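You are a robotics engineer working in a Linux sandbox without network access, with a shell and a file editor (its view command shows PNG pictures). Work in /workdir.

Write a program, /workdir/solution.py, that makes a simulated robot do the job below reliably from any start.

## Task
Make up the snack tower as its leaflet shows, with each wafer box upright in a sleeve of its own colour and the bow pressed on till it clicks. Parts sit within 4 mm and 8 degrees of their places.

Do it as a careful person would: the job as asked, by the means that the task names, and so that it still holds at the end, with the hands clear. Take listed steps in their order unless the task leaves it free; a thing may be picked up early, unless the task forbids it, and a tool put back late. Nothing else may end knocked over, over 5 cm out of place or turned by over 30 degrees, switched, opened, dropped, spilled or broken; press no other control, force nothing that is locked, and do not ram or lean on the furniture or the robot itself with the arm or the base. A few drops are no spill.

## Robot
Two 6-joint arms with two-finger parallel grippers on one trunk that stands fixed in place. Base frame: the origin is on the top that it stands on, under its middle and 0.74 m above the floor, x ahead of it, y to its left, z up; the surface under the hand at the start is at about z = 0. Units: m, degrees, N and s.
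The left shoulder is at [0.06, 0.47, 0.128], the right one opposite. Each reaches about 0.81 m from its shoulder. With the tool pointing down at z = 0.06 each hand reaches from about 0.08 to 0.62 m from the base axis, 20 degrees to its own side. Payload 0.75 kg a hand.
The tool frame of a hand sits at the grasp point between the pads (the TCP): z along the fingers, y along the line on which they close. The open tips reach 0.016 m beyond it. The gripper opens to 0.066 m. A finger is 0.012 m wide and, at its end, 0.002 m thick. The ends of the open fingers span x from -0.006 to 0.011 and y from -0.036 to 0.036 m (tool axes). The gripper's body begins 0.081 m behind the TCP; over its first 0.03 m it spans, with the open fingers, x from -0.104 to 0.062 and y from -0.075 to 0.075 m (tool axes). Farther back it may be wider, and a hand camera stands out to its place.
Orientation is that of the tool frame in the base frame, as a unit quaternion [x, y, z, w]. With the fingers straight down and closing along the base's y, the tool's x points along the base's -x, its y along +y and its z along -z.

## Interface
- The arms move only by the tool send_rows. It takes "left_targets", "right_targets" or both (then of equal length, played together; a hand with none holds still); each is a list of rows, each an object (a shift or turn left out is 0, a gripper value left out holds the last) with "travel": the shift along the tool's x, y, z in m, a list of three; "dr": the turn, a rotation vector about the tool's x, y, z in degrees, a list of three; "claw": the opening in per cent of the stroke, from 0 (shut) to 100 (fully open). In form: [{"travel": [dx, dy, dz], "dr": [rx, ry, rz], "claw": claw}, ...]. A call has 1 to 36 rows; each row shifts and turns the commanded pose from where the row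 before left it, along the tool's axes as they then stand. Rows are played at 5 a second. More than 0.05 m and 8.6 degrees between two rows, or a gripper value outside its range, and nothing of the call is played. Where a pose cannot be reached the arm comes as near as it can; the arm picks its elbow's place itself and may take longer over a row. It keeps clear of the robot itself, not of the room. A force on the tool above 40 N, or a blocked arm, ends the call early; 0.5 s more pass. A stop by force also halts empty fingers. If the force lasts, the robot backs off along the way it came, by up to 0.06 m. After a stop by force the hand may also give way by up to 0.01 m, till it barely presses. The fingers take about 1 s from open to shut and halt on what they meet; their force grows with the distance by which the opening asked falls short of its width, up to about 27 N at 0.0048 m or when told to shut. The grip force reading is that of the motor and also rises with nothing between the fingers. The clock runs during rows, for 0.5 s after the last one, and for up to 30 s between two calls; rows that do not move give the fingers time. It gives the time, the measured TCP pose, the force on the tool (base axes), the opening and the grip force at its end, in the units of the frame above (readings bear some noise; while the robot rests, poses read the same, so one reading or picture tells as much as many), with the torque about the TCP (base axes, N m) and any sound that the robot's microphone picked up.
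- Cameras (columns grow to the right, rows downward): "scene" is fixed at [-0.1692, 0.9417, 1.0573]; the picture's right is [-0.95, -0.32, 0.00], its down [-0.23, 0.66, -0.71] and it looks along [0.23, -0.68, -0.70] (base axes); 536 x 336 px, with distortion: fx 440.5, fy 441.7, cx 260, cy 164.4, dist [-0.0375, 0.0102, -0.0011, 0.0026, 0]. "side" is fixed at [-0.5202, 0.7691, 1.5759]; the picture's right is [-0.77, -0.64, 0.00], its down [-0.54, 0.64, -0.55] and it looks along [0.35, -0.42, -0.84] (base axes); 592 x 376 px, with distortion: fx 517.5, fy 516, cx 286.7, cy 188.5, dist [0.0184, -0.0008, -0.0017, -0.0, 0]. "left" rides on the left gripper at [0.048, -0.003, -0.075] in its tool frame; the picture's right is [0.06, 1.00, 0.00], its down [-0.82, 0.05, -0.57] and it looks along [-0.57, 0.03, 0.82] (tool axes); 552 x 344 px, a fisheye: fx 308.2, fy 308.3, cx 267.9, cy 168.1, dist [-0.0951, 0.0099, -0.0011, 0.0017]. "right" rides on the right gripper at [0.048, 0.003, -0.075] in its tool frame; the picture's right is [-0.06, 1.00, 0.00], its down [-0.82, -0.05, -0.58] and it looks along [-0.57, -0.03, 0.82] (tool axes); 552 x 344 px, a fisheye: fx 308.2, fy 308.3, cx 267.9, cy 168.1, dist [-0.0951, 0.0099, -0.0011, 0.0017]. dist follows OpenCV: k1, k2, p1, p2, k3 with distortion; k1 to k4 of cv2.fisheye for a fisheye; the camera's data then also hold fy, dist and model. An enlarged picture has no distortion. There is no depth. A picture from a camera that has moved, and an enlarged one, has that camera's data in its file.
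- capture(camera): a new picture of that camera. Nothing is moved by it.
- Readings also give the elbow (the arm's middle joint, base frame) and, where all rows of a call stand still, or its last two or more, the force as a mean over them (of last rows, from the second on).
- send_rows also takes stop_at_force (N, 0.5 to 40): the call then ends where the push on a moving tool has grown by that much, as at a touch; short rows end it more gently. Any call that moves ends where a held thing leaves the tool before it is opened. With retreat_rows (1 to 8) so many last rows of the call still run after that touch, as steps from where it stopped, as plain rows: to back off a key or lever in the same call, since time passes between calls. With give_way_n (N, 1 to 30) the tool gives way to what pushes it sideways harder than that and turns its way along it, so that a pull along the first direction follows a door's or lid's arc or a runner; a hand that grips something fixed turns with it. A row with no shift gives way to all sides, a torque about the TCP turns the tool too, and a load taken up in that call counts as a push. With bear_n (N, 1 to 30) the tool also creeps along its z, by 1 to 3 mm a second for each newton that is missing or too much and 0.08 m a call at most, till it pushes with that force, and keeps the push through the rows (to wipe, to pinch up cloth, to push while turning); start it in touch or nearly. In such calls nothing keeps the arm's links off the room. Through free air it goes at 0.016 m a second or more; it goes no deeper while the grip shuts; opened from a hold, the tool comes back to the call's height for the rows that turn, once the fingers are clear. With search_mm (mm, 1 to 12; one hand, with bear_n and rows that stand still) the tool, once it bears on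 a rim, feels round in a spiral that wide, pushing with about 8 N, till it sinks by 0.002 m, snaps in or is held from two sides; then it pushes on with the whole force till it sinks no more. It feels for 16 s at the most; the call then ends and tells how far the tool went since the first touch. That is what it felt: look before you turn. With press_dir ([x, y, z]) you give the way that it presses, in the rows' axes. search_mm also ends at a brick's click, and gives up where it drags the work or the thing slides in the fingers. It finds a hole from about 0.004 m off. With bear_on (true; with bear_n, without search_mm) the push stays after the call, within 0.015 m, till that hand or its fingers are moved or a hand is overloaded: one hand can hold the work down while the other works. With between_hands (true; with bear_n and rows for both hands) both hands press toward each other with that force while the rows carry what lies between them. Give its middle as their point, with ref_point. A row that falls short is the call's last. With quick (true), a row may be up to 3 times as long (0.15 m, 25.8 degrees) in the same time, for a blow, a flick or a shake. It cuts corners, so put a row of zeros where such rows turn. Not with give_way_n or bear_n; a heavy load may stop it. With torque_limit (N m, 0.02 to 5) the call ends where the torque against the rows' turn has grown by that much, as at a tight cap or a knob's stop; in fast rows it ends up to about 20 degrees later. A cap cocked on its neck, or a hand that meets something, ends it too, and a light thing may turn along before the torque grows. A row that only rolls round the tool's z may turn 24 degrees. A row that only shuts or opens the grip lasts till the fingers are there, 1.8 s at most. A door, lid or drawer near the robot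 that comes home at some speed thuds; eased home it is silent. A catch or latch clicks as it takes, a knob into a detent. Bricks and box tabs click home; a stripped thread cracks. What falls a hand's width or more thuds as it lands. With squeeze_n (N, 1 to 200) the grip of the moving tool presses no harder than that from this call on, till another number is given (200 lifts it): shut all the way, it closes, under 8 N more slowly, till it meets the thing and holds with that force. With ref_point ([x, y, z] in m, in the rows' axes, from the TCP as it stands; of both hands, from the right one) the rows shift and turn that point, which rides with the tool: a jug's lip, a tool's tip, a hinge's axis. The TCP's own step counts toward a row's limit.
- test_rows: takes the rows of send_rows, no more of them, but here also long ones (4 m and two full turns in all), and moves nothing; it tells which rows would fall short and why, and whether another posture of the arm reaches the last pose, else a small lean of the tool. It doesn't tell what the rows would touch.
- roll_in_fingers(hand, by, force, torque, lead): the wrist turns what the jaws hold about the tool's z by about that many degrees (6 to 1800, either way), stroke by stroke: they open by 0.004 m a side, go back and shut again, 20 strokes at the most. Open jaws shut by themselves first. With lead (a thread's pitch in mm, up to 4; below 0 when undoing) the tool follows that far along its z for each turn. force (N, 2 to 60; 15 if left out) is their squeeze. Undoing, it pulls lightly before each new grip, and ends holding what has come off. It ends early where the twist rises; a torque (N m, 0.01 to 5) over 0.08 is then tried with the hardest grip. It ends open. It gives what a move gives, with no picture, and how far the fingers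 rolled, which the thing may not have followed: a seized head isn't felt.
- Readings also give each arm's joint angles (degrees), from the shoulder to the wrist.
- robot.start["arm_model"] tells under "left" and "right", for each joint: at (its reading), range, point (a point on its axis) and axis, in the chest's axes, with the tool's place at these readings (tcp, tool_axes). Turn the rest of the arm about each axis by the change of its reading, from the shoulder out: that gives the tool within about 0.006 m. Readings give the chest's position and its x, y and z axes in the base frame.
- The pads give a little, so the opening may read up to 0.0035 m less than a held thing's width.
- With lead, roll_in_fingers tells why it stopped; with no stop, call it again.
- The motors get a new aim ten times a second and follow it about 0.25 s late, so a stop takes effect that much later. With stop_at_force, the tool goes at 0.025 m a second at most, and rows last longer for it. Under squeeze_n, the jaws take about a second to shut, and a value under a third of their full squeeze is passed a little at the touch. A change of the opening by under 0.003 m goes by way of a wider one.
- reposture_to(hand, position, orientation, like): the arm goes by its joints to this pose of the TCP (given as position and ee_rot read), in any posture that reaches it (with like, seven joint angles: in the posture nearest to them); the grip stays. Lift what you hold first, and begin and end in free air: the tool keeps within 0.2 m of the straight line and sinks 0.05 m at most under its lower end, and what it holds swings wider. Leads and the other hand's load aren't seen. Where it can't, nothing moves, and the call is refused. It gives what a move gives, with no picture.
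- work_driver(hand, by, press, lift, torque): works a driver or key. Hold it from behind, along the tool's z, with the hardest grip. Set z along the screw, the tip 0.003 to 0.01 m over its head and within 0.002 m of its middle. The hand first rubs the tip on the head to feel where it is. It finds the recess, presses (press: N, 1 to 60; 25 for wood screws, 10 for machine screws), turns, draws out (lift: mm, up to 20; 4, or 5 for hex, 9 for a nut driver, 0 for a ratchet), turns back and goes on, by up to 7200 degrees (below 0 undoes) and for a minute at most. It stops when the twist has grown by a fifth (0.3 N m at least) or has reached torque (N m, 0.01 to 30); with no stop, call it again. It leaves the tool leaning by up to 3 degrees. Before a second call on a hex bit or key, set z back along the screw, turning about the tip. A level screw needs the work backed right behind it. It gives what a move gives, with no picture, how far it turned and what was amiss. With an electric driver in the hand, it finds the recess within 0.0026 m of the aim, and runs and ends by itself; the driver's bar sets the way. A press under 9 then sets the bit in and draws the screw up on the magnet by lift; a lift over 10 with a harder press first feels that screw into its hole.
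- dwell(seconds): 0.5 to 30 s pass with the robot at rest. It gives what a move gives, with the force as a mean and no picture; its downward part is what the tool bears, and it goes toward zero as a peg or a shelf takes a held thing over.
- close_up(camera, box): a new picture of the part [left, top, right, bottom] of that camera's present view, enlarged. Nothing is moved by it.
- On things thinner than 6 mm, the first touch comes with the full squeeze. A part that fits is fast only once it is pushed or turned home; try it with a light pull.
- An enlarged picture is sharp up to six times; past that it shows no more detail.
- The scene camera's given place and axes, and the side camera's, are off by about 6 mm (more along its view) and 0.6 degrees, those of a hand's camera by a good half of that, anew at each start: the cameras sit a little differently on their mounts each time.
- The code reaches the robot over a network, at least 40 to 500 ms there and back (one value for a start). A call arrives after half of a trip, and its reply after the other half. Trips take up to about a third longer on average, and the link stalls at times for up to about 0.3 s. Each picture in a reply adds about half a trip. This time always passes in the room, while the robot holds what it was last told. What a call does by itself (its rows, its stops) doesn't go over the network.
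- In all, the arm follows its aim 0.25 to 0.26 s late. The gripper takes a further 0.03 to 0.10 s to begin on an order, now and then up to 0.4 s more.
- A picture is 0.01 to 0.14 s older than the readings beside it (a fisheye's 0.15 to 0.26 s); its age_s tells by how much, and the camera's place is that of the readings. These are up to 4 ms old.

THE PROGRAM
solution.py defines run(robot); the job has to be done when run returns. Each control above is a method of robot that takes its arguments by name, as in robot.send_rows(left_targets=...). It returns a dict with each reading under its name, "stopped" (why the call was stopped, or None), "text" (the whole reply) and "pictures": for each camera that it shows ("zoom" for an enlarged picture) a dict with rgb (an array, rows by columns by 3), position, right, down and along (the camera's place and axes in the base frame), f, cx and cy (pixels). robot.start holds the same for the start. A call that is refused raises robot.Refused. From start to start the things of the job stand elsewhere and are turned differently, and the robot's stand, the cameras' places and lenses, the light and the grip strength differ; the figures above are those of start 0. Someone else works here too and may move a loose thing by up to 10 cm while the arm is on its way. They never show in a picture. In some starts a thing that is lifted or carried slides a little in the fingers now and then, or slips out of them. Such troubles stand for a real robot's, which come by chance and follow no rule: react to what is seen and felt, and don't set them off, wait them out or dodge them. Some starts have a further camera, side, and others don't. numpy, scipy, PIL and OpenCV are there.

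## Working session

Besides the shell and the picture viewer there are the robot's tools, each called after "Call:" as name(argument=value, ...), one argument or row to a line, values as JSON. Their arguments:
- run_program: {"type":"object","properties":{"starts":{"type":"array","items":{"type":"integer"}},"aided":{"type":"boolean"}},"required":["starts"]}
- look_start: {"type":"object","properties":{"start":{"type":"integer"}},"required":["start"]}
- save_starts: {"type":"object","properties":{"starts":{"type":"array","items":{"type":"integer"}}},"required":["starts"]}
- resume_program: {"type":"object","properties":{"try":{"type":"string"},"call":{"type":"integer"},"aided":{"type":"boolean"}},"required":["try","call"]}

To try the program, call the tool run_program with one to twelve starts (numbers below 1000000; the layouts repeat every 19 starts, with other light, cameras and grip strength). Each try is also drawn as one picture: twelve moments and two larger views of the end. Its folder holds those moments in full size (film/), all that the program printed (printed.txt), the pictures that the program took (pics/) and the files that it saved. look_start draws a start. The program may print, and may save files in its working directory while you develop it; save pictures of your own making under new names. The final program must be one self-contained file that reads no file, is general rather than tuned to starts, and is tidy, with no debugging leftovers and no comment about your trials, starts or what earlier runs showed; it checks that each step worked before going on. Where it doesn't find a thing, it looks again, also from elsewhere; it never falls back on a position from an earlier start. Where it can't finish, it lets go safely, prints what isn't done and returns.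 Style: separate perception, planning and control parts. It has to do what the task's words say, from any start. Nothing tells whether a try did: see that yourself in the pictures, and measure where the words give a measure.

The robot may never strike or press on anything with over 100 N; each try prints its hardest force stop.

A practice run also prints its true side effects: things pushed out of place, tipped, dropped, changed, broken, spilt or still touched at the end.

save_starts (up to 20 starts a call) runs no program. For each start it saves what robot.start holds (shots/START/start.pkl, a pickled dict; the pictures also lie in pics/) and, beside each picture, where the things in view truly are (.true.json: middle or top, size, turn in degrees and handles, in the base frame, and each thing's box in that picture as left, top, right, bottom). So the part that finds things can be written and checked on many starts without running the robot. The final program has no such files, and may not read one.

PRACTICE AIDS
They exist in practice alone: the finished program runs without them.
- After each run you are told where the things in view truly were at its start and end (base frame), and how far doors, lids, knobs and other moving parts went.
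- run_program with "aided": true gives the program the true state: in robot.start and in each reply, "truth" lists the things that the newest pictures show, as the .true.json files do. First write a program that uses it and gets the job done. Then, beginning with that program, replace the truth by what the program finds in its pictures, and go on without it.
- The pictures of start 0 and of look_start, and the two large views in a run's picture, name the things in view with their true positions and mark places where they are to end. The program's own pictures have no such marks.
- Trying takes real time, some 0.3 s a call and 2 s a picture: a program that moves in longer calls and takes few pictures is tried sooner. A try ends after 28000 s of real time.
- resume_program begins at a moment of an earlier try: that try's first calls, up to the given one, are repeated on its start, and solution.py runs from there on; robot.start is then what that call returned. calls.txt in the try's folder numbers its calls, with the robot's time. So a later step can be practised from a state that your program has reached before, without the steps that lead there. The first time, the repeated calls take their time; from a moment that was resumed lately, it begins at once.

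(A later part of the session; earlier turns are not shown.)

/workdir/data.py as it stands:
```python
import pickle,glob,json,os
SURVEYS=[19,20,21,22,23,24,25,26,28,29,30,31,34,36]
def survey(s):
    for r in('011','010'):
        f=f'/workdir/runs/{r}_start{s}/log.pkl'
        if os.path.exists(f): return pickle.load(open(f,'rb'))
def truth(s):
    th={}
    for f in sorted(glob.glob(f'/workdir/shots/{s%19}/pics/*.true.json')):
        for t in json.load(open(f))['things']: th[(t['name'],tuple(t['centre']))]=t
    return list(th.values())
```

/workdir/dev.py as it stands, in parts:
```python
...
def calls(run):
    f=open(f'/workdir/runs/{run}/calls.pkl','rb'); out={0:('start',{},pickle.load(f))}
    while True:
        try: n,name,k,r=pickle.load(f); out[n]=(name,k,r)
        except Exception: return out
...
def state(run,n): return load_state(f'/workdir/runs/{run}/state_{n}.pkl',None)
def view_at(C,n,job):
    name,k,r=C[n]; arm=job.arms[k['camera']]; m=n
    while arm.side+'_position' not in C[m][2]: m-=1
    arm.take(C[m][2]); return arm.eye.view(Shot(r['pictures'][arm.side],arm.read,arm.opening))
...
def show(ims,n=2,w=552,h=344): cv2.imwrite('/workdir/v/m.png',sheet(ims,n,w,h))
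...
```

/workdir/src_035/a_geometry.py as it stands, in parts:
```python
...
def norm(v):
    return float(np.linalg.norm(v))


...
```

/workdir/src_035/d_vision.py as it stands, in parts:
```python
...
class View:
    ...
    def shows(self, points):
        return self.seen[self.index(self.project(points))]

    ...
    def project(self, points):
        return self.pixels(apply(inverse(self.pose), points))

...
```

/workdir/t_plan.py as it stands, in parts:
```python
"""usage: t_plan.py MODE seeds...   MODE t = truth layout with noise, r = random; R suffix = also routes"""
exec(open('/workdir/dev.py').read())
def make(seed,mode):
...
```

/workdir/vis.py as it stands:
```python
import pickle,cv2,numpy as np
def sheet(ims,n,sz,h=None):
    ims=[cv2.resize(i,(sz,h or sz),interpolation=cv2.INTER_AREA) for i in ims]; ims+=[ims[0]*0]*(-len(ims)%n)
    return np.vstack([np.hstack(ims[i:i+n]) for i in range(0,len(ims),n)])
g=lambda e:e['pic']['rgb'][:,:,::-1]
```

Call:
run_program(
  starts=[146,165,184],
)

```text
start 146: the program ran to its end; ended at 1512 s after 1137 calls; force stops 0; side effects: none; picture: runs/036_start146/film.png
truly, at the start (base frame, m): tower base middle [0.272, 0.006, 0.073], turned -121.0 degrees; wafer box middle [0.141, 0.369, 0.048], turned 9.0 degrees; wafer box middle [0.027, 0.179, 0.048], turned 25.0 degrees; wafer box middle [0.217, 0.175, 0.057], turned -14.0 degrees; wafer box middle [-0.055, 0.126, 0.048], turned -97.0 degrees; wafer box middle [0.206, 0.335, 0.048], turned 103.0 degrees; wafer box middle [0.373, 0.368, 0.01], turned 163.0 degrees; upper tier middle [0.337, -0.224, 0.046], turned 93.0 degrees; sweet tube middle [0.239, -0.425, 0.038], turned -63.0 degrees; sweet tube middle [0.17, -0.373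, 0.038], turned -64.0 degrees; sweet tube middle [0.116, -0.259, 0.047], turned -70.0 degrees; sweet tube middle [0.032, -0.306, 0.038], turned 13.0 degrees; ribbon bow middle [0.512, 0.224, 0.024], turned 90.0 degrees; red dishcloth middle [0.348, -0.514, 0.019]; yellow duster middle [0.315, 0.435, 0.013]; tower leaflet middle [0.529, -0.035, 0.133], turned -90.0 degrees
truly, at the end (base frame, m): tower base middle [0.272, 0.006, 0.073], turned -120.0 degrees; wafer box middle [0.272, -0.059, 0.065], turned 179.0 degrees; wafer box middle [0.273, 0.069, 0.065], turned 180.0 degrees; wafer box middle [0.327, 0.038, 0.065], turned 119.0 degrees; wafer box middle [0.216, -0.026, 0.065], turned 120.0 degrees; wafer box middle [0.217, 0.039, 0.065], turned 60.0 degrees; wafer box middle [0.328, -0.028, 0.065], turned 60.0 degrees; upper tier middle [0.273, 0.006, 0.156], turned -120.0 degrees; sweet tube middle [0.239, -0.425, 0.038], turned -63.0 degrees; sweet tube middle [0.17, -0.373, 0.038], turned -64.0 degrees; sweet tube middle [0.116, -0.259, 0.047], turned -70.0 degrees; sweet tube middle [0.032, -0.306, 0.038], turned 13.0 degrees; ribbon bow middle [0.093, 0.093, 0.022], turned -88.0 degrees; yellow duster middle [0.315, 0.435, 0.013]; red dishcloth middle [0.348, -0.514, 0.019]

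start 165: the program ran to its end; ended at 1209 s after 833 calls; force stops 0; side effects: none; picture: runs/036_start165/film.png
truly, at the start (base frame, m): tower base middle [0.272, 0.006, 0.073], turned -121.0 degrees; wafer box middle [0.141, 0.369, 0.048], turned 9.0 degrees; wafer box middle [0.027, 0.179, 0.048], turned 25.0 degrees; wafer box middle [0.217, 0.175, 0.057], turned -14.0 degrees; wafer box middle [-0.055, 0.126, 0.048], turned -97.0 degrees; wafer box middle [0.206, 0.335, 0.048], turned 103.0 degrees; wafer box middle [0.373, 0.368, 0.01], turned 163.0 degrees; upper tier middle [0.337, -0.224, 0.046], turned 93.0 degrees; sweet tube middle [0.239, -0.425, 0.038], turned -63.0 degrees; sweet tube middle [0.17, -0.373, 0.038], turned -64.0 degrees; sweet tube middle [0.116, -0.259, 0.047], turned -70.0 degrees; sweet tube middle [0.032, -0.306, 0.038], turned 13.0 degrees; ribbon bow middle [0.512, 0.224, 0.024], turned 90.0 degrees; red dishcloth middle [0.348, -0.514, 0.019]; tower kit board middle [0.259, -0.035, 0.011], turned -90.0 degrees; yellow duster middle [0.315, 0.435, 0.013]
truly, at the end (base frame, m): tower base middle [0.272, 0.005, 0.073], turned -120.0 degrees; wafer box middle [0.272, -0.06, 0.065], turned 180.0 degrees; wafer box middle [0.217, -0.027, 0.065], turned -60.0 degrees; wafer box middle [0.217, 0.037, 0.065], turned 59.0 degrees; wafer box middle [0.273, 0.069, 0.065], turned 180.0 degrees; wafer box middle [0.327, 0.037, 0.065], turned -61.0 degrees; wafer box middle [0.327, -0.028, 0.065], turned -120.0 degrees; upper tier middle [0.272, 0.005, 0.156], turned -122.0 degrees; sweet tube middle [0.226, -0.006, 0.162], turned 64.0 degrees; sweet tube middle [0.317, 0.017, 0.162], turned 54.0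 degrees; sweet tube middle [0.283, -0.041, 0.162], turned 142.0 degrees; sweet tube middle [0.261, 0.051, 0.162], turned 131.0 degrees; ribbon bow middle [0.272, 0.005, 0.205], turned 48.0 degrees; yellow duster middle [0.315, 0.435, 0.013]; red dishcloth middle [0.348, -0.514, 0.019]

start 184: the program ran to its end; ended at 1246 s after 818 calls; force stops 0; side effects: none; picture: runs/036_start184/film.png
truly, at the start (base frame, m): tower base middle [0.272, 0.006, 0.073], turned -121.0 degrees; wafer box middle [0.141, 0.369, 0.048], turned 9.0 degrees; wafer box middle [0.027, 0.179, 0.048], turned 25.0 degrees; wafer box middle [0.217, 0.175, 0.057], turned -14.0 degrees; wafer box middle [-0.055, 0.126, 0.048], turned -97.0 degrees; wafer box middle [0.206, 0.335, 0.048], turned 103.0 degrees; wafer box middle [0.373, 0.368, 0.01], turned 163.0 degrees; upper tier middle [0.337, -0.224, 0.046], turned 93.0 degrees; sweet tube middle [0.239, -0.425, 0.038], turned -63.0 degrees; sweet tube middle [0.17, -0.373, 0.038], turned -64.0 degrees; sweet tube middle [0.116, -0.259, 0.047], turned -70.0 degrees; sweet tube middle [0.032, -0.306, 0.038], turned 13.0 degrees; ribbon bow middle [0.512, 0.224, 0.024], turned 90.0 degrees; red dishcloth middle [0.348, -0.514, 0.019]; yellow duster middle [0.315, 0.435, 0.013]; tower leaflet middle [0.529, -0.035, 0.133], turned -90.0 degrees
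truly, at the end (base frame, m): tower base middle [0.272, 0.005, 0.073], turned -120.0 degrees; wafer box middle [0.272, -0.059, 0.065], turned 179.0 degrees; wafer box middle [0.272, 0.069, 0.065], turned 179.0 degrees; wafer box middle [0.328, 0.036, 0.065], turned 119.0 degrees; wafer box middle [0.217, -0.027, 0.065], turned -61.0 degrees; wafer box middle [0.217, 0.037, 0.065], turned -121.0 degrees; wafer box middle [0.328, -0.028, 0.065], turned 59.0 degrees; upper tier middle [0.272, 0.006, 0.156], turned -119.0 degrees; sweet tube middle [0.259, 0.051, 0.162], turned 149.0 degrees; sweet tube middle [0.317, 0.019, 0.162], turned 63.0 degrees; sweet tube middle [0.285, -0.04, 0.162], turned 6.0 degrees; sweet tube middle [0.227, -0.007, 0.162], turned 158.0 degrees; ribbon bow middle [0.272, 0.006, 0.205], turned 47.0 degrees; yellow duster middle [0.315, 0.435, 0.013]; red dishcloth middle [0.348, -0.514, 0.019]
```

```bash
cd /workdir; for d in runs/036_*; do echo "== $d"; grep -E "PRINT|STOP|REFUSED|END|Traceback|thud|====" $d/log.txt | cut -c1-200; done
```

```text
== runs/036_start146
#102 t150 c15 next_move ==== left or[215.1 174.5 56.5] w44 lean0 cost0.8 -> [326.3 37.1 64.5] seat
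#143 t206 c16 next_move ==== left gr[-55.4 128.5 47.5] w44 lean0 cost0.8 -> [212.8 -26.9 65.3] seat
#184 t253 c17 next_move ==== left or[205.4 335.1 47.5] w16 lean4 cost0.9 -> [217.1 39.3 64.9] seat
#225 t296 c18 next_move ==== left gr[25.8 180.8 47.5] w16 lean4 cost0.9 -> [272.8 70.9 65.5] seat
#276 t361 c22 next_move ==== left gr[373.8 364.3 9.5]L w44 lean-55 cost4.2 -> [438.9 373.6 47.4] ground
#301 t395 c23 next_move ==== left gr[438.9 373.6 47.4] w16 lean11 cost1.1 -> [324.9 -27.8 65.6] seat
#348 t446 c24 next_move ==== left or[139.9 370.3 47.5] w44 lean-7 cost4.8 -> [268.8 -59.9 67.0] seat
#354 t452 c25 bar PRINT barred w44
#354 t452 c25 next_move ==== left or[140.7 369.0 47.5] w44 lean10 cost4.0 -> [229.0 374.8 47.3] ground
#360 t462 c25 bar PRINT barred w44
#360 t462 c25 next_move ==== left or[141.3 370.5 47.5] w44 lean-14 cost4.8 -> [268.8 -59.9 67.0] seat
#366 t470 c26 bar PRINT barred w44
#366 t470 c26 next_move ==== left or[140.6 369.3 47.5] w44 lean-10 cost4.5 -> [229.0 374.8 47.3] ground
#372 t474 c26 bar PRINT barred w44
#372 t474 c26 next_move ==== left or[140.4 369.2 47.5] w44 lean8 cost5.0 -> [268.8 -59.9 67.0] seat
#378 t483 c27 bar PRINT barred w44
#378 t483 c27 next_move ==== left or[141.1 370.0 47.5] w44 lean16 cost5.3 -> [268.8 -59.9 67.0] seat
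#384 t487 c27 bar PRINT barred w44
#384 t487 c28 next_move ==== left or[140.8 370.6 47.5] w44 lean0 cost3.2 -> [229.0 374.8 47.3] ground
#390 t491 c28 bar PRINT barred w44
#390 t491 c28 next_move ==== left or[141.3 369.4 47.5] w16 lean10 cost4.2 -> [229.0 374.8 47.3] ground
#396 t499 c29 bar PRINT barred w16
#396 t499 c29 next_move ==== left or[139.8 368.3 47.5] w44 lean-25 cost5.4 -> [229.0 374.8 47.3] ground
#402 t506 c29 bar PRINT barred w44
#402 t506 c30 next_move ==== left or[140.8 369.6 47.5] w16 lean-10 cost4.2 -> [229.0 374.8 47.3] ground
#409 t520 c30 bar PRINT barred w16
#409 t520 c30 next_move ==== left or[140.0 368.1 47.5] w44 lean45 cost4.3 -> [229.0 374.8 47.3] ground
#415 t528 c31 bar PRINT barred w44
#415 t528 c31 next_move ==== left or[140.7 371.6 47.5] w16 lean25 cost5.1 -> [229.0 374.8 47.3] ground
#440 t558 c32 next_move ==== left or[229.0 374.8 47.3] w16 lean11 cost1.6 -> [268.8 -59.9 67.0] seat
#445 t562 c32 PRINT Trying again: the orange box does not show where it was. 
#559 t715 c48 next_move ==== left or[224.3 378.0 47.5] w16 lean11 cost2.1 -> [269.7 -58.7 64.9] seat
#609 t775 c50 next_move ==== right up[334.3 -224.4 45.5] w28 lean-9 cost0.6 -> [272.1 5.4 120.6] seat
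#670 t873 c54 PRINT Trying again: no way is found to bring a bow to its place. 
#730 t948 c63 next_move ==== left bo[505.8 222.1 27.6]L w40 lean-120 cost3.9 -> [439.5 362.6 10.1] ground
#753 t981 c64 next_move ==== left bo[445.4 383.4 17.9]L w40 lean16 cost1.4 -> [269.7 5.0 181.7] seat
#759 t993 c64 PRINT Trying again: the bow does not show where it was. 
#873 t1143 c79 next_move ==== left bo[450.8 316.7 13.6] w40 lean-8 cost0.6 -> [270.6 5.2 184.0] seat
#913 t1204 c83 PRINT Trying again: the upper tier and the bow do not show from the side. 
#986 t1298 c93 next_move ==== left bo[222.4 352.1 23.0] w40 lean8 cost0.6 -> [270.0 4.4 181.9] seat
#1025 t1356 c98 PRINT Trying again: the upper tier and the bow do not show from the side. 
#1034 t1371 c100 STOP short ft hand out of reach, approached as far as the arm can: row 1 (row 1: the arm would meet the robot's body; short by 0.003 m and 0.0 degrees)
#1035 t1371 c100 STOP short ft hand out of reach, approached as far as the arm can: row 1 (row 1: the arm would meet the robot's body; short by 0.004 m and 0.0 degrees)
#1037 t1373 c100 STOP short ft hand out of reach, approached as far as the arm can: row 1 (row 1: the arm would meet the robot's body; short by 0.004 m and 0.0 degrees)
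#1038 t1374 c100 STOP short ft hand out of reach, approached as far as the arm can: row 1 (row 1: the arm would meet the robot's body; short by 0.003 m and 0.0 degrees)
#1102 t1465 c109 next_move ==== right bo[98.4 89.7 23.0] w40 lean-16 cost0.6 -> [269.0 4.4 183.3] seat
#1119 t1489 c109 PRINT Trying again: the bow has slipped. 
#1137 t1512 c110 END 111111100000 rss 363
== runs/036_start165
#102 t169 c14 next_move ==== left or[205.3 333.9 47.5] w44 lean0 cost0.8 -> [325.8 36.6 65.0] seat
#150 t244 c15 next_move ==== left gr[25.5 179.9 47.5] w44 lean0 cost0.8 -> [212.7 -27.6 65.7] seat
#192 t300 c16 next_move ==== left gr[-56.2 127.2 47.5] w16 lean4 cost0.9 -> [273.1 69.7 65.2] seat
#197 t303 c17 bar PRINT barred w16
#197 t303 c17 next_move ==== left gr[-56.2 127.2 47.5] w16 lean-4 cost0.9 -> [273.1 69.7 65.2] seat
#201 t303 c18 bar PRINT barred w16
#201 t303 c18 next_move ==== left or[215.0 173.9 56.5] w16 lean4 cost0.9 -> [216.8 38.4 64.9] seat
#241 t357 c19 next_move ==== left gr[-56.2 127.2 47.5] w16 lean11 cost1.0 -> [270.9 68.6 64.7] seat
#245 t357 c20 bar PRINT barred w16
#245 t357 c20 next_move ==== left gr[-56.2 127.2 47.5] w44 lean16 cost1.5 -> [270.9 68.6 64.7] seat
#297 t437 c24 next_move ==== left gr[374.5 363.4 12.0]L w44 lean-90 cost3.5 -> [458.4 342.4 8.0] ground
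#320 t471 c25 next_move ==== left or[139.4 368.5 47.5] w44 lean10 cost3.6 -> [228.6 374.0 47.5] ground
#325 t478 c25 bar PRINT barred w44
#325 t478 c26 next_move ==== left gr[458.4 342.4 8.0]L w44 lean-65 cost4.2 -> [458.5 352.4 47.5] ground
#350 t514 c27 next_move ==== left gr[458.5 352.4 47.5] w16 lean11 cost1.2 -> [325.7 -29.1 66.3] seat
#393 t571 c28 next_move ==== left or[141.0 369.9 47.5] w44 lean-10 cost4.5 -> [228.6 374.0 47.5] ground
#399 t579 c28 bar PRINT barred w44
#399 t579 c29 next_move ==== left or[140.7 368.8 47.5] w44 lean-14 cost4.7 -> [268.6 -61.1 67.0] seat
#405 t584 c29 bar PRINT barred w44
#405 t584 c29 next_move ==== left or[140.8 369.3 47.5] w44 lean-7 cost4.8 -> [268.6 -61.1 67.0] seat
#411 t588 c29 bar PRINT barred w44
#411 t588 c30 next_move ==== left or[141.0 368.5 47.5] w16 lean10 cost4.0 -> [228.6 374.0 47.5] ground
#417 t599 c30 bar PRINT barred w16
#417 t599 c30 next_move ==== left or[139.7 368.3 47.5] w44 lean-25 cost5.4 -> [228.6 374.0 47.5] ground
#423 t607 c30 bar PRINT barred w44
#423 t607 c31 next_move ==== left or[140.8 369.5 47.5] w44 lean8 cost4.9 -> [268.6 -61.1 67.0] seat
#429 t617 c31 bar PRINT barred w44
#429 t617 c31 next_move ==== left or[141.2 369.8 47.5] w44 lean16 cost5.3 -> [268.6 -61.1 67.0] seat
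#435 t622 c31 bar PRINT barred w44
#435 t622 c32 next_move ==== left or[140.8 370.2 47.5] w44 lean0 cost3.1 -> [228.6 374.0 47.5] ground
#441 t628 c32 bar PRINT barred w44
#441 t628 c32 next_move ==== left or[141.2 369.1 47.5] w16 lean-10 cost4.2 -> [228.6 374.0 47.5] ground
#447 t637 c33 bar PRINT barred w16
#447 t637 c33 next_move ==== left or[141.0 367.9 47.5] w44 lean45 cost4.2 -> [228.6 374.0 47.5] ground
#453 t646 c33 bar PRINT barred w44
#453 t646 c34 next_move ==== left or[141.0 371.6 47.5] w16 lean25 cost5.1 -> [228.6 374.0 47.5] ground
#459 t656 c34 bar PRINT barred w16
#459 t656 c35 next_move ==== left or[143.8 368.2 47.5] w16 lean-10 cost4.0 -> [228.6 374.0 47.5] ground
#484 t687 c35 next_move ==== left or[228.6 374.0 47.5] w16 lean11 cost1.6 -> [268.6 -61.1 67.0] seat
#530 t744 c36 next_move ==== right up[332.5 -225.1 45.5] w28 lean-9 cost0.6 -> [271.5 4.7 120.1] seat
#581 t834 c41 next_move ==== left bo[511.3 218.7 23.0] w40 lean24 cost1.0 -> [268.4 2.2 183.2] seat
#619 t893 c44 next_move ==== right tu[110.7 -258.7 47.0] w22 lean0 cost0.6 -> [282.6 -42.7 160.0] seat
#664 t953 c46 next_move ==== right tu[232.9 -425.7 38.0] w22 lean-9 cost0.7 -> [223.2 -6.1 163.9] seat
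#703 t1002 c48 next_move ==== right tu[26.7 -304.4 38.0] w22 lean-17 cost1.7 -> [256.9 49.0 162.4] seat
#757 t1086 c52 next_move ==== right tu[163.3 -372.9 38.0] w22 lean-17 cost3.1 -> [315.9 18.9 162.3] seat
#833 t1209 c57 END 111111111111 rss 311
== runs/036_start184
#102 t174 c13 next_move ==== left or[215.2 174.7 56.5] w44 lean0 cost0.8 -> [326.0 36.7 64.9] seat
#142 t237 c14 next_move ==== left or[204.9 334.0 47.5] w44 lean0 cost0.8 -> [213.9 37.0 66.2] seat
#183 t293 c15 next_move ==== left gr[-56.5 127.5 47.5] w16 lean4 cost0.9 -> [272.6 69.1 64.6] seat
#188 t296 c16 bar PRINT barred w16
#188 t296 c16 next_move ==== left gr[-56.5 127.5 47.5] w16 lean-4 cost0.9 -> [215.3 -26.6 64.5] seat
#192 t296 c16 bar PRINT barred w16
#192 t296 c16 next_move ==== left gr[24.9 180.2 47.5] w16 lean4 cost0.9 -> [272.6 69.1 64.6] seat
#232 t354 c18 next_move ==== left gr[-56.5 127.5 47.5] w16 lean11 cost1.2 -> [324.9 -28.4 65.7] seat
#236 t354 c18 bar PRINT barred w16
#236 t354 c19 next_move ==== left gr[-56.5 127.5 47.5] w44 lean8 cost1.4 -> [213.4 -26.6 65.4] seat
#287 t435 c22 next_move ==== left or[139.4 369.0 47.5] w44 lean10 cost3.8 -> [228.8 374.2 47.5] ground
#293 t444 c22 bar PRINT barred w44
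#293 t444 c22 next_move ==== left gr[372.5 365.3 9.9]L w44 lean-55 cost4.2 -> [438.8 372.7 47.5] ground
#318 t487 c23 next_move ==== left gr[438.8 372.7 47.5] w16 lean11 cost1.1 -> [327.2 -27.3 65.8] seat
#365 t549 c24 next_move ==== left or[141.1 370.3 47.5] w44 lean-14 cost4.8 -> [268.5 -60.9 66.8] seat
#371 t556 c25 bar PRINT barred w44
#371 t556 c25 next_move ==== left or[140.5 369.5 47.5] w44 lean-10 cost4.6 -> [228.8 374.2 47.5] ground
#377 t562 c25 bar PRINT barred w44
#377 t562 c25 next_move ==== left or[140.5 369.1 47.5] w44 lean-7 cost4.8 -> [268.5 -60.9 66.8] seat
#383 t567 c26 bar PRINT barred w44
#383 t567 c26 next_move ==== left or[141.0 369.0 47.5] w44 lean8 cost4.9 -> [268.5 -60.9 66.8] seat
#389 t577 c26 bar PRINT barred w44
#389 t577 c26 next_move ==== left or[140.9 369.8 47.5] w44 lean16 cost5.3 -> [268.5 -60.9 66.8] seat
#395 t582 c26 bar PRINT barred w44
#395 t582 c27 next_move ==== left or[140.9 370.6 47.5] w44 lean0 cost3.2 -> [228.8 374.2 47.5] ground
#401 t588 c27 bar PRINT barred w44
#401 t588 c28 next_move ==== left or[141.2 369.7 47.5] w16 lean10 cost4.3 -> [228.8 374.2 47.5] ground
#407 t597 c28 bar PRINT barred w16
#407 t597 c28 next_move ==== left or[139.8 368.5 47.5] w44 lean-25 cost5.5 -> [228.8 374.2 47.5] ground
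#413 t606 c28 bar PRINT barred w44
#413 t606 c29 next_move ==== left or[140.5 370.0 47.5] w16 lean-10 cost4.3 -> [228.8 374.2 47.5] ground
#420 t621 c29 bar PRINT barred w16
#420 t621 c30 next_move ==== left or[140.8 368.1 47.5] w44 lean45 cost4.3 -> [228.8 374.2 47.5] ground
#426 t630 c30 bar PRINT barred w44
#426 t630 c30 next_move ==== left or[141.1 371.8 47.5] w44 lean45 cost5.1 -> [228.8 374.2 47.5] ground
#431 t634 c31 bar PRINT barred w44
#431 t634 c31 next_move ==== left or[140.9 372.0 47.5] w16 lean25 cost5.2 -> [228.8 374.2 47.5] ground
#440 t648 c31 STOP short ft hand out of reach, approached as far as the arm can: row 1 (row 1: the arm would meet the robot's body; short by 0.006 m and 0.0 degrees)
#441 t649 c31 STOP short eft hand out of reach, approached as far as the arm can: row 1 (row 1: the arm would meet the robot's body; short by 0.01 m and 0.0 degrees)
#442 t651 c31 bar PRINT barred w16
#442 t651 c31 PRINT Trying again: the fingers were held up above the orange box. 
#442 t651 c32 next_move ==== left or[144.0 368.5 47.5] w16 lean-10 cost3.9 -> [228.8 374.2 47.5] ground
#466 t683 c32 next_move ==== left or[228.8 374.2 47.5] w16 lean11 cost1.6 -> [268.5 -60.9 66.8] seat
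#512 t742 c34 next_move ==== right up[332.5 -224.9 45.5] w28 lean-9 cost0.6 -> [271.9 5.1 120.3] seat
#565 t839 c38 next_move ==== left bo[510.9 219.8 23.0] w40 lean24 cost1.0 -> [268.9 1.9 182.5] seat
#608 t907 c41 next_move ==== right tu[110.3 -258.4 47.0] w22 lean0 cost0.6 -> [281.9 -42.6 159.5] seat
#648 t969 c43 next_move ==== right tu[27.1 -304.2 38.0] w22 lean-9 cost0.7 -> [223.7 -6.1 163.9] seat
#689 t1032 c45 next_move ==== right tu[233.4 -425.8 38.0] w22 lean-17 cost1.7 -> [256.5 49.0 162.3] seat
#736 t1113 c48 next_move ==== right tu[163.7 -372.9 38.0] w22 lean-17 cost2.8 -> [314.5 19.8 163.1] seat
#818 t1246 c53 END 111111111111 rss 312
```

```bash
cd /workdir; grep -n "take_stock" runs/036_start146/log.txt | cut -c1-520; awk -F'[# ]' '$2>=660' runs/036_start146/log.txt | cut -c1-220 | head -120
```

```text
3:#102 t150 c15 take_stock base [270.4 5.8 8.7] -120.9; gr[373.5 365.8 10.1]L gr[25.8 180.8 47.5] gr[-55.4 128.5 47.5] or[139.9 370.3 47.5] or[215.1 174.5 56.5] or[205.4 335.1 47.5] tu[163.7 -373.6 38.0] tu[27.1 -303.3 38.0] tu[234.1 -426.4 38.0] tu[111.3 -257.7 47.0] up[333.1 -224.9 45.5] bo[511.2 219.9 23.0] missing [0, 0, 0, 0, 0] filled 000000000000
137:#505 t637 c40 take_stock base [270.9 6.6 9.8] -120.8; tu[166.4 -371.8 38.0] tu[30.4 -303.6 38.0] tu[235.1 -426.0 38.0] tu[112.6 -258.8 47.0] up[334.8 -224.3 45.5] or[226.1 377.3 47.5] missing [0, 0, 0, 0, 1] filled 011111000000
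139:#559 t715 c48 take_stock base [270.8 5.7 9.4] -120.6; tu[164.8 -372.6 38.0] tu[27.8 -305.6 38.0] tu[234.3 -425.3 38.0] tu[112.3 -260.1 47.0] up[334.3 -224.4 45.5] or[224.3 378.0 47.5] bo[518.6 221.1 19.9]L missing [0, 0, 0, 0, 0] filled 011111000000
169:#730 t948 c62 take_stock base [270.6 5.6 9.4] -120.7; tu[163.4 -370.6 38.0] tu[25.8 -303.5 38.0] tu[233.0 -424.7 38.0] tu[110.7 -260.3 47.0] bo[505.8 222.1 27.6]L missing [0, 0, 0, 0, 0] filled 111111100000
183:#819 t1075 c72 take_stock base [270.0 5.7 9.6] -121.6; tu[163.3 -373.6 38.0] tu[26.1 -303.8 38.0] tu[234.6 -428.4 38.0] tu[109.8 -257.9 47.0] missing [0, 0, 0, 0, 1] filled 111111100000
185:#873 t1143 c78 take_stock base [269.8 4.4 11.7] -121.6; tu[163.8 -373.1 38.0] tu[27.0 -304.3 38.0] tu[233.3 -426.2 38.0] tu[112.4 -259.8 47.0] bo[450.8 316.7 13.6] missing [0, 0, 0, 0, 0] filled 111111100000
209:#986 t1298 c93 take_stock base [270.4 4.8 9.6] -120.5; tu[164.0 -371.9 38.0] tu[27.0 -306.5 38.0] tu[233.3 -426.5 38.0] tu[111.7 -260.0 47.0] bo[222.4 352.1 23.0] missing [0, 0, 0, 0, 0] filled 111111100000
237:#1102 t1465 c109 take_stock base [268.7 4.4 11.0] -121.6; tu[162.0 -371.8 38.0] tu[26.5 -301.5 38.0] tu[231.6 -425.2 38.0] tu[109.7 -256.5 47.0] bo[98.4 89.7 23.0] missing [0, 0, 0, 0, 0] filled 111111100000
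#661 t856 c53 check_seated q0.62 n164 miss [-0.6 1.4 -1.0] 
#670 t873 c54 confirm bo[518.6 221.1 19.9]L True q0.35 n105 [-9.8 -1.9 2.8 -0.6 -2.4 0.7]
#670 t873 c54 PRINT Trying again: no way is found to bring a bow to its place. 
#730 t948 c61 review_tower q0.47 n2949 0.96 0.76 0.92 0.88 0.97 0.88 0.84
#730 t948 c62 confirm bo[508.9 219.4 19.4]L True q0.35 n203 [-2.4 5.4 6.7 -1.0 -3.4 -6.9]
#730 t948 c62 take_stock base [270.6 5.6 9.4] -120.7; tu[163.4 -370.6 38.0] tu[25.8 -303.5 38.0] tu[233.0 -424.7 38.0] tu[110.7 -260.3 47.0] bo[505.8 222.1 27.6]L missing [0, 0, 0, 0, 0] filled 111111100000
#730 t948 c63 next_move ==== left bo[505.8 222.1 27.6]L w40 lean-120 cost3.9 -> [439.5 362.6 10.1] ground
#735 t958 c63 confirm bo[505.8 222.1 27.6]L True q0.70 n22 [-0.5 4.5 1.2 -0.9 -2.8 -3.9]
#740 t962 c63 lower left -0.2 n3 F[0.8 -0.4 2.1] op55.5 end [-0.7 0.8]
#741 t964 c63 set_fingers 0.0 -> 37.6 F22.3
#743 t966 c63 find_held q0.40 n32 [-4.8 0.4 5.2 0.1 0.2 0.4] from [-0.9 0.0 -0.1 0.0 -0.2 0.0]
#746 t972 c64 find_held q0.40 n32 [-5.8 0.5 6.8 0.2 0.4 0.4] from [-4.8 0.4 5.2 0.1 0.2 0.4]
#750 t976 c64 lower left 9.3 n3 F[-3.9 -0.6 15.4] op37.4 end [0.5 -1.2]
#753 t981 c64 next_move ==== left bo[445.4 383.4 17.9]L w40 lean16 cost1.4 -> [269.7 5.0 181.7] seat
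#759 t993 c64 confirm bo[445.4 383.4 17.9]L False q0.10 n12 [10.4 19.4 0.2 0.8 0.2 1.3]
#759 t993 c64 PRINT Trying again: the bow does not show where it was. 
#819 t1075 c69 review_tower q0.40 n2571 0.97 0.65 0.95 0.82 0.97 0.90 0.77
#819 t1075 c71 confirm bo[445.4 383.4 17.9]L False q0.22 n261 [2.8 -51.8 0.9 -2.7 0.4 -25.0]
#819 t1075 c71 confirm bo[269.5 5.3 204.9] False q0.12 n49 [67.9 4.7 -5.5 -0.9 -0.1 -0.0]
#819 t1075 c72 take_stock base [270.0 5.7 9.6] -121.6; tu[163.3 -373.6 38.0] tu[26.1 -303.8 38.0] tu[234.6 -428.4 38.0] tu[109.8 -257.9 47.0] missing [0, 0, 0, 0, 1] filled 111111100000
#873 t1143 c76 review_tower q0.36 n2310 0.90 0.89 0.92 0.83 0.85 0.93 0.76
#873 t1143 c78 take_stock base [269.8 4.4 11.7] -121.6; tu[163.8 -373.1 38.0] tu[27.0 -304.3 38.0] tu[233.3 -426.2 38.0] tu[112.4 -259.8 47.0] bo[450.8 316.7 13.6] missing [0, 0, 0, 0, 0] filled 111111100000
#873 t1143 c79 next_move ==== left bo[450.8 316.7 13.6] w40 lean-8 cost0.6 -> [270.6 5.2 184.0] seat
#878 t1152 c79 confirm bo[450.8 316.7 13.6] True q0.47 n34 [2.0 1.1 -0.0 0.0 0.2 -0.0]
#883 t1156 c79 lower left -1.7 n3 F[1.5 -1.2 3.0] op55.9 end [-0.6 0.9]
#884 t1158 c79 set_fingers 0.0 -> 38.4 F22.3
#886 t1160 c79 find_held q0.45 n24 [1.6 0.4 -3.7 -0.0 -0.0 0.0] from [-2.1 0.0 -3.0 0.0 -0.2 0.0]
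#889 t1164 c79 find_held q0.37 n23 [1.9 0.4 -1.9 -0.0 -0.1 0.0] from [1.6 0.4 -3.7 -0.0 -0.0 0.0]
#893 t1170 c80 sight_host q0.48 n236 [2.8 -0.9 0.6 0.7 -0.0 0.4]
#897 t1182 c80 sight_host q0.74 n229 [1.9 -3.3 -3.5 -0.2 -0.8 0.8]
#897 t1182 c81 find_held q0.39 n91 [-15.8 -1.8 -5.3 -0.3 57.0 0.1] from [1.9 0.4 -1.9 -0.0 -0.1 0.0]
#897 t1182 c81 find_stem q0.14 n29 [15.4 11.6 -14.0 -1.5 -56.8 1.6]
#899 t1187 c81 find_held q0.45 n40 [-12.4 0.5 -2.2 -0.2 59.8 0.1] from [1.6 0.4 -4.5 -0.3 57.0 0.1]
#904 t1198 c82 sight_host q0.11 n227 [-5.2 5.0 -0.8 -0.4 -0.6 4.5] FAILED
#907 t1200 c82 sight_host q0.10 n227 [-4.7 3.8 -0.0 -0.4 -0.5 3.7] FAILED
#910 t1202 c83 sight_host q0.12 n230 [-4.4 2.3 -0.7 -0.3 0.0 4.4] FAILED
#913 t1204 c83 sight_host q0.12 n236 [-1.1 -3.1 1.7 -0.2 0.4 3.3] FAILED
#913 t1204 c83 find_held q0.00 n0 [-12.4 0.5 -2.2 -0.2 59.8 0.1] from [-12.4 0.5 -2.2 -0.2 59.8 0.1]
#913 t1204 c83 PRINT Trying again: the upper tier and the bow do not show from the side. 
#916 t1208 c83 set_fingers 0.0 -> 38.4 F22.2
#923 t1219 c85 lower left 2.8 n3 F[-2.1 1.3 17.3] op38.4 end [1.1 -0.9]
#986 t1298 c91 review_tower q0.47 n2553 0.98 0.78 0.94 0.95 0.99 0.80 0.85
#986 t1298 c92 confirm tu[27.0 -304.3 38.0] True q0.75 n197 [-0.0 -2.1 -2.3 -0.5 -0.5 0.4]
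#986 t1298 c92 confirm bo[226.6 349.6 18.1]L False q0.35 n168 [16.9 19.1 2.8 6.6 1.5 -59.1]
#986 t1298 c92 confirm bo[270.1 4.0 204.9] False q0.09 n60 [-2.3 1.6 -3.3 -1.0 -0.1 -0.0]
#986 t1298 c93 take_stock base [270.4 4.8 9.6] -120.5; tu[164.0 -371.9 38.0] tu[27.0 -306.5 38.0] tu[233.3 -426.5 38.0] tu[111.7 -260.0 47.0] bo[222.4 352.1 23.0] missing [0, 0, 0, 0, 0] filled 111111100000
#986 t1298 c93 next_move ==== left bo[222.4 352.1 23.0] w40 lean8 cost0.6 -> [270.0 4.4 181.9] seat
#991 t1307 c93 confirm bo[222.4 352.1 23.0] True q0.61 n37 [-3.3 1.8 -3.4 0.0 0.0 0.0]
#996 t1311 c93 lower left 0.1 n3 F[0.1 -0.2 2.9] op56.7 end [0.5 0.8]
#997 t1313 c93 set_fingers 0.0 -> 40.0 F21.7
#999 t1315 c93 find_held q0.47 n27 [-7.4 0.1 4.0 0.1 -1.2 0.0] from [-0.1 0.0 -0.1 0.0 -0.6 0.0]
#1002 t1322 c94 find_held q0.54 n34 [-23.8 0.2 19.1 0.1 -8.5 0.0] from [-7.4 0.1 4.0 0.1 -1.2 0.0]
#1006 t1328 c94 sight_host q0.56 n233 [2.8 0.2 3.2 0.5 0.2 -0.7]
#1009 t1334 c95 sight_host q0.62 n242 [1.8 -1.6 -1.1 0.2 -0.5 -0.7]
#1009 t1334 c95 find_held q0.34 n80 [-0.8 1.2 8.4 0.7 -57.3 1.0] from [-23.8 0.2 19.1 0.1 -8.5 0.0]
#1009 t1334 c95 find_stem q0.05 n24 [-20.8 -6.4 1.6 0.9 49.3 -0.1]
#1012 t1339 c95 find_held q0.54 n36 [-19.3 0.2 18.6 0.7 -57.3 1.0] from [-22.0 0.1 8.0 0.7 -57.3 1.0]
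#1016 t1343 c96 sight_host q0.08 n207 [-1.1 2.5 0.1 -0.2 -0.4 -1.1] FAILED
#1019 t1349 c96 sight_host q0.27 n176 [8.4 -6.0 -0.1 -0.4 -0.5 -8.1] FAILED
#1022 t1354 c97 sight_host q0.09 n283 [-0.1 -0.7 1.7 0.3 -0.2 -5.4] FAILED
#1025 t1356 c98 sight_host q0.10 n281 [-0.0 -1.3 2.0 0.3 -0.4 -4.5] FAILED
#1025 t1356 c98 find_held q0.00 n0 [-19.3 0.2 18.6 0.7 -57.3 1.0] from [-19.3 0.2 18.6 0.7 -57.3 1.0]
#1025 t1356 c98 PRINT Trying again: the upper tier and the bow do not show from the side. 
#1028 t1361 c98 set_fingers 0.0 -> 40.0 F21.5
#1034 t1371 c100 STOP short ft hand out of reach, approached as far as the arm can: row 1 (row 1: the arm would meet the robot's body; short by 0.003 m and 0.0 degrees)
#1035 t1371 c100 STOP short ft hand out of reach, approached as far as the arm can: row 1 (row 1: the arm would meet the robot's body; short by 0.004 m and 0.0 degrees)
#1037 t1373 c100 STOP short ft hand out of reach, approached as far as the arm can: row 1 (row 1: the arm would meet the robot's body; short by 0.004 m and 0.0 degrees)
#1038 t1374 c100 STOP short ft hand out of reach, approached as far as the arm can: row 1 (row 1: the arm would meet the robot's body; short by 0.003 m and 0.0 degrees)
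#1038 t1374 c100 lower left -2.1 n7 F[-0.9 -1.0 2.1] op40.0 end [2.0 -0.6]
#1102 t1465 c107 review_tower q0.45 n2343 0.97 0.70 0.91 0.85 0.97 0.87 0.80
#1102 t1465 c108 confirm tu[164.0 -371.9 38.0] True q0.73 n161 [-2.0 0.1 -0.5 -0.2 0.0 -0.0]
#1102 t1465 c108 confirm bo[137.1 86.5 32.0] False q0.28 n168 [-35.3 3.4 -0.9 0.0 0.1 -0.0]
#1102 t1465 c108 confirm bo[269.1 4.1 206.3] False q0.10 n48 [18.0 19.6 -4.1 -0.8 -0.2 0.0]
#1102 t1465 c109 take_stock base [268.7 4.4 11.0] -121.6; tu[162.0 -371.8 38.0] tu[26.5 -301.5 38.0] tu[231.6 -425.2 38.0] tu[109.7 -256.5 47.0] bo[98.4 89.7 23.0] missing [0, 0, 0, 0, 0] filled 111111100000
#1102 t1465 c109 next_move ==== right bo[98.4 89.7 23.0] w40 lean-16 cost0.6 -> [269.0 4.4 183.3] seat
#1107 t1477 c109 confirm bo[98.4 89.7 23.0] True q0.53 n28 [1.1 -9.2 1.3 0.0 0.0 0.0]
#1115 t1485 c109 lower left 0.3 n3 F[0.8 1.1 3.2] op55.6 end [-1.4 -0.8]
#1117 t1487 c109 set_fingers 0.0 -> 34.1 F21.8
#1119 t1489 c109 PRINT Trying again: the bow has slipped. 
#1120 t1490 c109 set_fingers 0.0 -> 33.9 F20.8
#1128 t1498 c109 lower left -0.0 n5 F[1.1 3.4 9.6] op33.7 end [0.5 2.2]
#1137 t1512 c110 END 111111100000 rss 363
```

View /workdir/runs/036_start146/film.png

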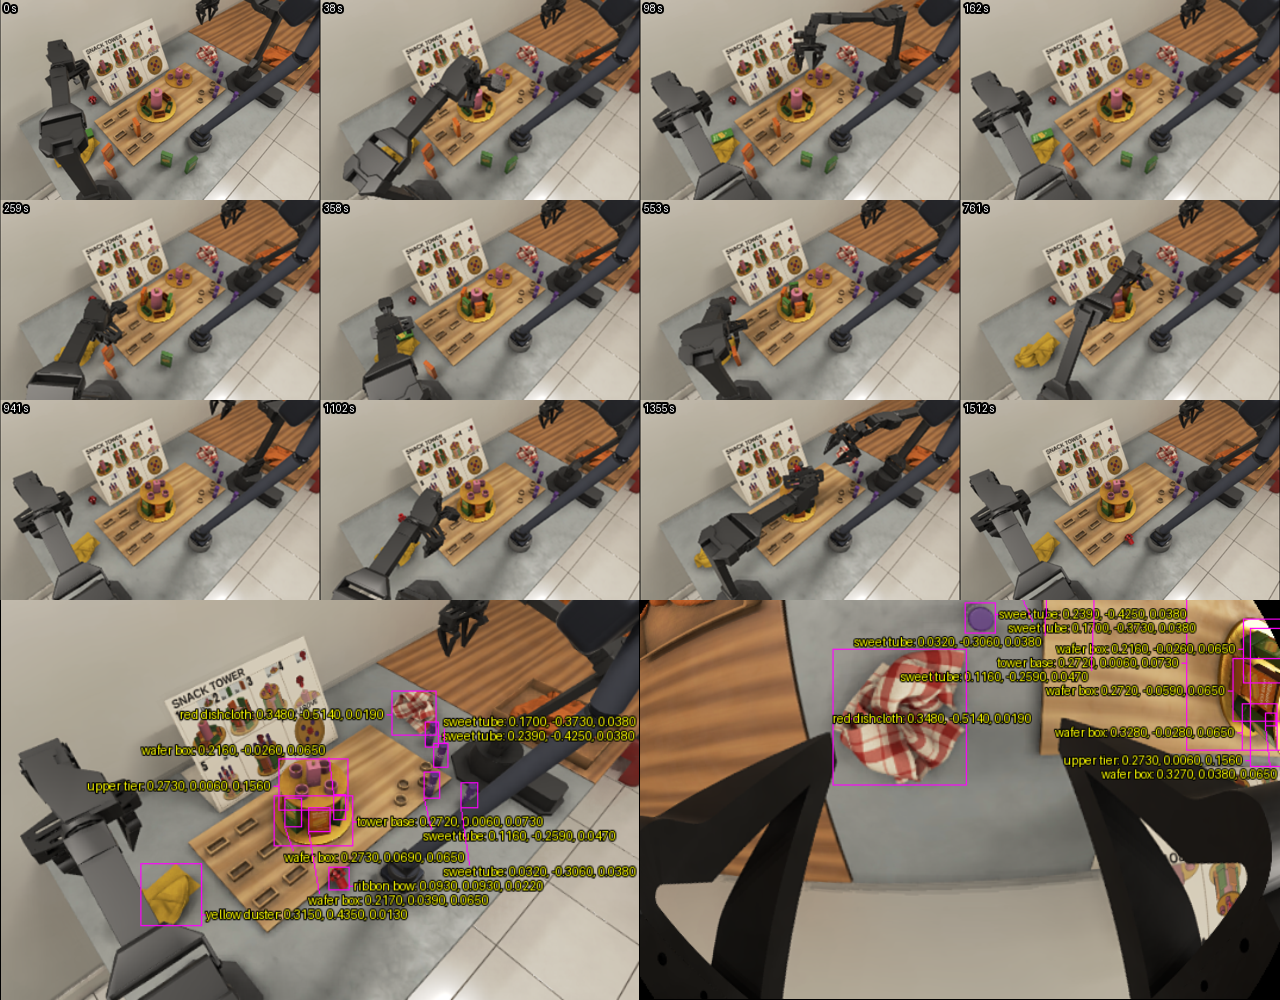

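```bash
cd /workdir; cat dev.py
```

```text
import glob,pickle,time,sys
for f in sorted(glob.glob('/workdir/src/[a-y]_*.py')): exec(compile(open(f).read(),f,'exec'))
from data import *
from vis import sheet
np.set_printoptions(linewidth=200,suppress=True,precision=2)
def rpose(r,h): return pose(r[h+'_position'],Rotation.from_quat(r[h+'_ee_rot']).as_matrix())
def draw(view,srcs,sc=1.5,im=None,col=(255,255,0)):
    if im is None: im=cv2.resize(np.ascontiguousarray(view.picture['rgb'][:,:,::-1]),None,fx=sc,fy=sc,interpolation=cv2.INTER_CUBIC)
    for e,T in srcs:
        P,D,_=e(view,T)
        if not len(P): continue
        k=view.seen[view.index(view.project(P))]; P=P[k];D=D[k]
        for a,b in zip(view.project(P-D*9e-4),view.project(P+D*9e-4)): cv2.line(im,tuple((((a+.5)*sc-.5)*16).astype(int)),tuple((((b+.5)*sc-.5)*16).astype(int)),col,1,cv2.LINE_AA,4)
    return im
MM=np.r_[[1e3]*3,[1/DEG]*3]
import devlib
NOM={h:pose([.048,-.003*SIDES[h],-.074],rot_exp(np.radians(r))) for h,r in (('left',[-28.09,-26.41,83.65]),('right',[-26.85,-28.51,90.21]))}
def survey_shots(s):
    log,mv=survey(s); out={}
    for h in SIDES:
        qs=[m[3] for m in mv if m[0]==h][-8:-1]
        out[h]=[(e['pic'],joints_for(h,devlib.fk(h,q))) for e,q in zip([e for e in log if e['cam']==h],qs)]
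    return out
def refine_dims(build,g,items,names,rounds=5,span=3,fixed=()):
    """items: [view,pose]; build(g)->Shape"""
    g=np.array(g,float)
    for it in range(rounds):
        S=build(g); n=len(g); A=np.diag([1e12 if k in fixed else 1/.003**2 for k in names]); b=np.zeros(n); Q=[]
        Sd=[build(g+1e-7*v) for v in np.eye(n)]
        for item in items:
            v=item[0]; f=fit_edges(shape_edges(S),item[1],[v],doubt(.01,3),(span*2,span)); item[1]=T=f.pose; Q.append(f.quality)
            allp=lambda S:joined([s.edges(v.eye) for s in S.at(T)])[0]
            P0=allp(S); P,D,C=shape_edges(S)(v,T); idx=np.array([np.abs(P0-p).sum(1).argmin() for p in P]); sh=v.seen[v.index(v.project(P))]
            off,st,jac,_=trace_edges(v,P,D,C,T[:3,3],span); vt=st*np.exp(-.5*(off/(span/2))**2); k=vt.argmax(1); r=off[np.arange(len(k)),k]; w=vt.max(1)
            cols=[]
            for s in Sd:
                P1=allp(s); cols.append((((P1-P0)/1e-7)[idx][sh]*jac[:,:3]).sum(1) if len(P1)==len(P0) else 0*r)
            J=np.c_[np.array(cols).T,jac]; H=J.T@(J*w[:,None]); gg=J.T@(w*r); H[n:,n:]+=np.diag(1/doubt(.01,3)**2); K=H[:n,n:]@np.linalg.inv(H[n:,n:]); A+=H[:n,:n]-K@H[n:,:n]; b+=gg[:n]-K@gg[n:]
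        g=g+np.linalg.solve(A,b); print(' '.join('%s %.2f'%(k,x*1e3) for k,x in zip(names,g)),'q %.3f'%np.mean(Q))
    return g
def survey_views(s):
    cal=pickle.load(open('/workdir/cal.pkl','rb')); hands={h:HandEye(h,NOM[h]) for h in SIDES}
    for h in SIDES: vars(hands[h]).update(cal[s][0][h])
    return [hands[h].view(Shot(p,q,.066)) for h,v in survey_shots(s).items() for p,q in v],cal[s][1]
def mosaic(views,T,xs,ys):
    P=apply(T,grid(xs,ys,[0])); ims=[]
    for v in views:
        u=v.project(P).astype(np.float32); im=cv2.remap(v.picture['rgb'].astype(np.float32),u[:,0].reshape(len(xs),-1),u[:,1].reshape(len(xs),-1),cv2.INTER_LINEAR)
        im[~v.seen[v.index(u)].reshape(len(xs),-1)]=np.nan; ims.append(im)
    return np.nan_to_num(np.nanmedian(ims,0)).astype(np.uint8)[:,:,::-1].copy()
def calls(run):
    f=open(f'/workdir/runs/{run}/calls.pkl','rb'); out={0:('start',{},pickle.load(f))}
    while True:
        try: n,name,k,r=pickle.load(f); out[n]=(name,k,r)
        except Exception: return out
exec(open('/workdir/exp/main.py').read().split('def instrument')[0])
def state(run,n): return load_state(f'/workdir/runs/{run}/state_{n}.pkl',None)
def view_at(C,n,job):
    name,k,r=C[n]; arm=job.arms[k['camera']]; m=n
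    while arm.side+'_position' not in C[m][2]: m-=1
    arm.take(C[m][2]); return arm.eye.view(Shot(r['pictures'][arm.side],arm.read,arm.opening))
def views_in(C,a,b,job): return [view_at(C,n,job) for n in range(a,b+1) if n in C and C[n][0]=='capture']
def show(ims,n=2,w=552,h=344): cv2.imwrite('/workdir/v/m.png',sheet(ims,n,w,h))
def last_state(run,n):
    return state(run,max(k for k in (int(f.split('_')[-1][:-4]) for f in glob.glob(f'/workdir/runs/{run}/state_*.pkl')) if k<=n))
def pics(run,ns,n=3,w=552,h=344):
    C=calls(run); show([C[k][2]['pictures'][C[k][1]['camera']]['rgb'][:,:,::-1] for k in ns],n,w,h)
```

```bash
cd /workdir; export OMP_NUM_THREADS=1 OPENBLAS_NUM_THREADS=1; cat > t1.py <<'E'
exec(open('/workdir/dev.py').read())
run='036_start146'; C=calls(run); job=state(run,730)
def crop(v,p,half=0.04,out=200):
    c=v.project(np.array(p)); r=max(12,int(half/norm(v.eye-p)*v.f)); im=v.picture['rgb'][:,:,::-1]
    im=cv2.copyMakeBorder(im,400,400,400,400,cv2.BORDER_CONSTANT); x,y=int(c[0])+400,int(c[1])+400
    return cv2.resize(im[y-r:y+r,x-r:x+r],(out,out),interpolation=cv2.INTER_CUBIC)
p=np.array([.512,.222,.024]); ims=[]
for n in list(range(1,103))+list(range(446,560))+list(range(661,740)):
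    if C[n][0]=='capture':
        v=view_at(C,n,job)
        if v.shows(p):
            im=crop(v,p); cv2.putText(im,'%d d%.2f'%(n,norm(v.eye-p)),(2,12),0,.45,(255,255,0)); ims.append(im)
print(len(ims)); show(ims[:36],7,200,200)
E
python3 t1.py
```

```text
36
```

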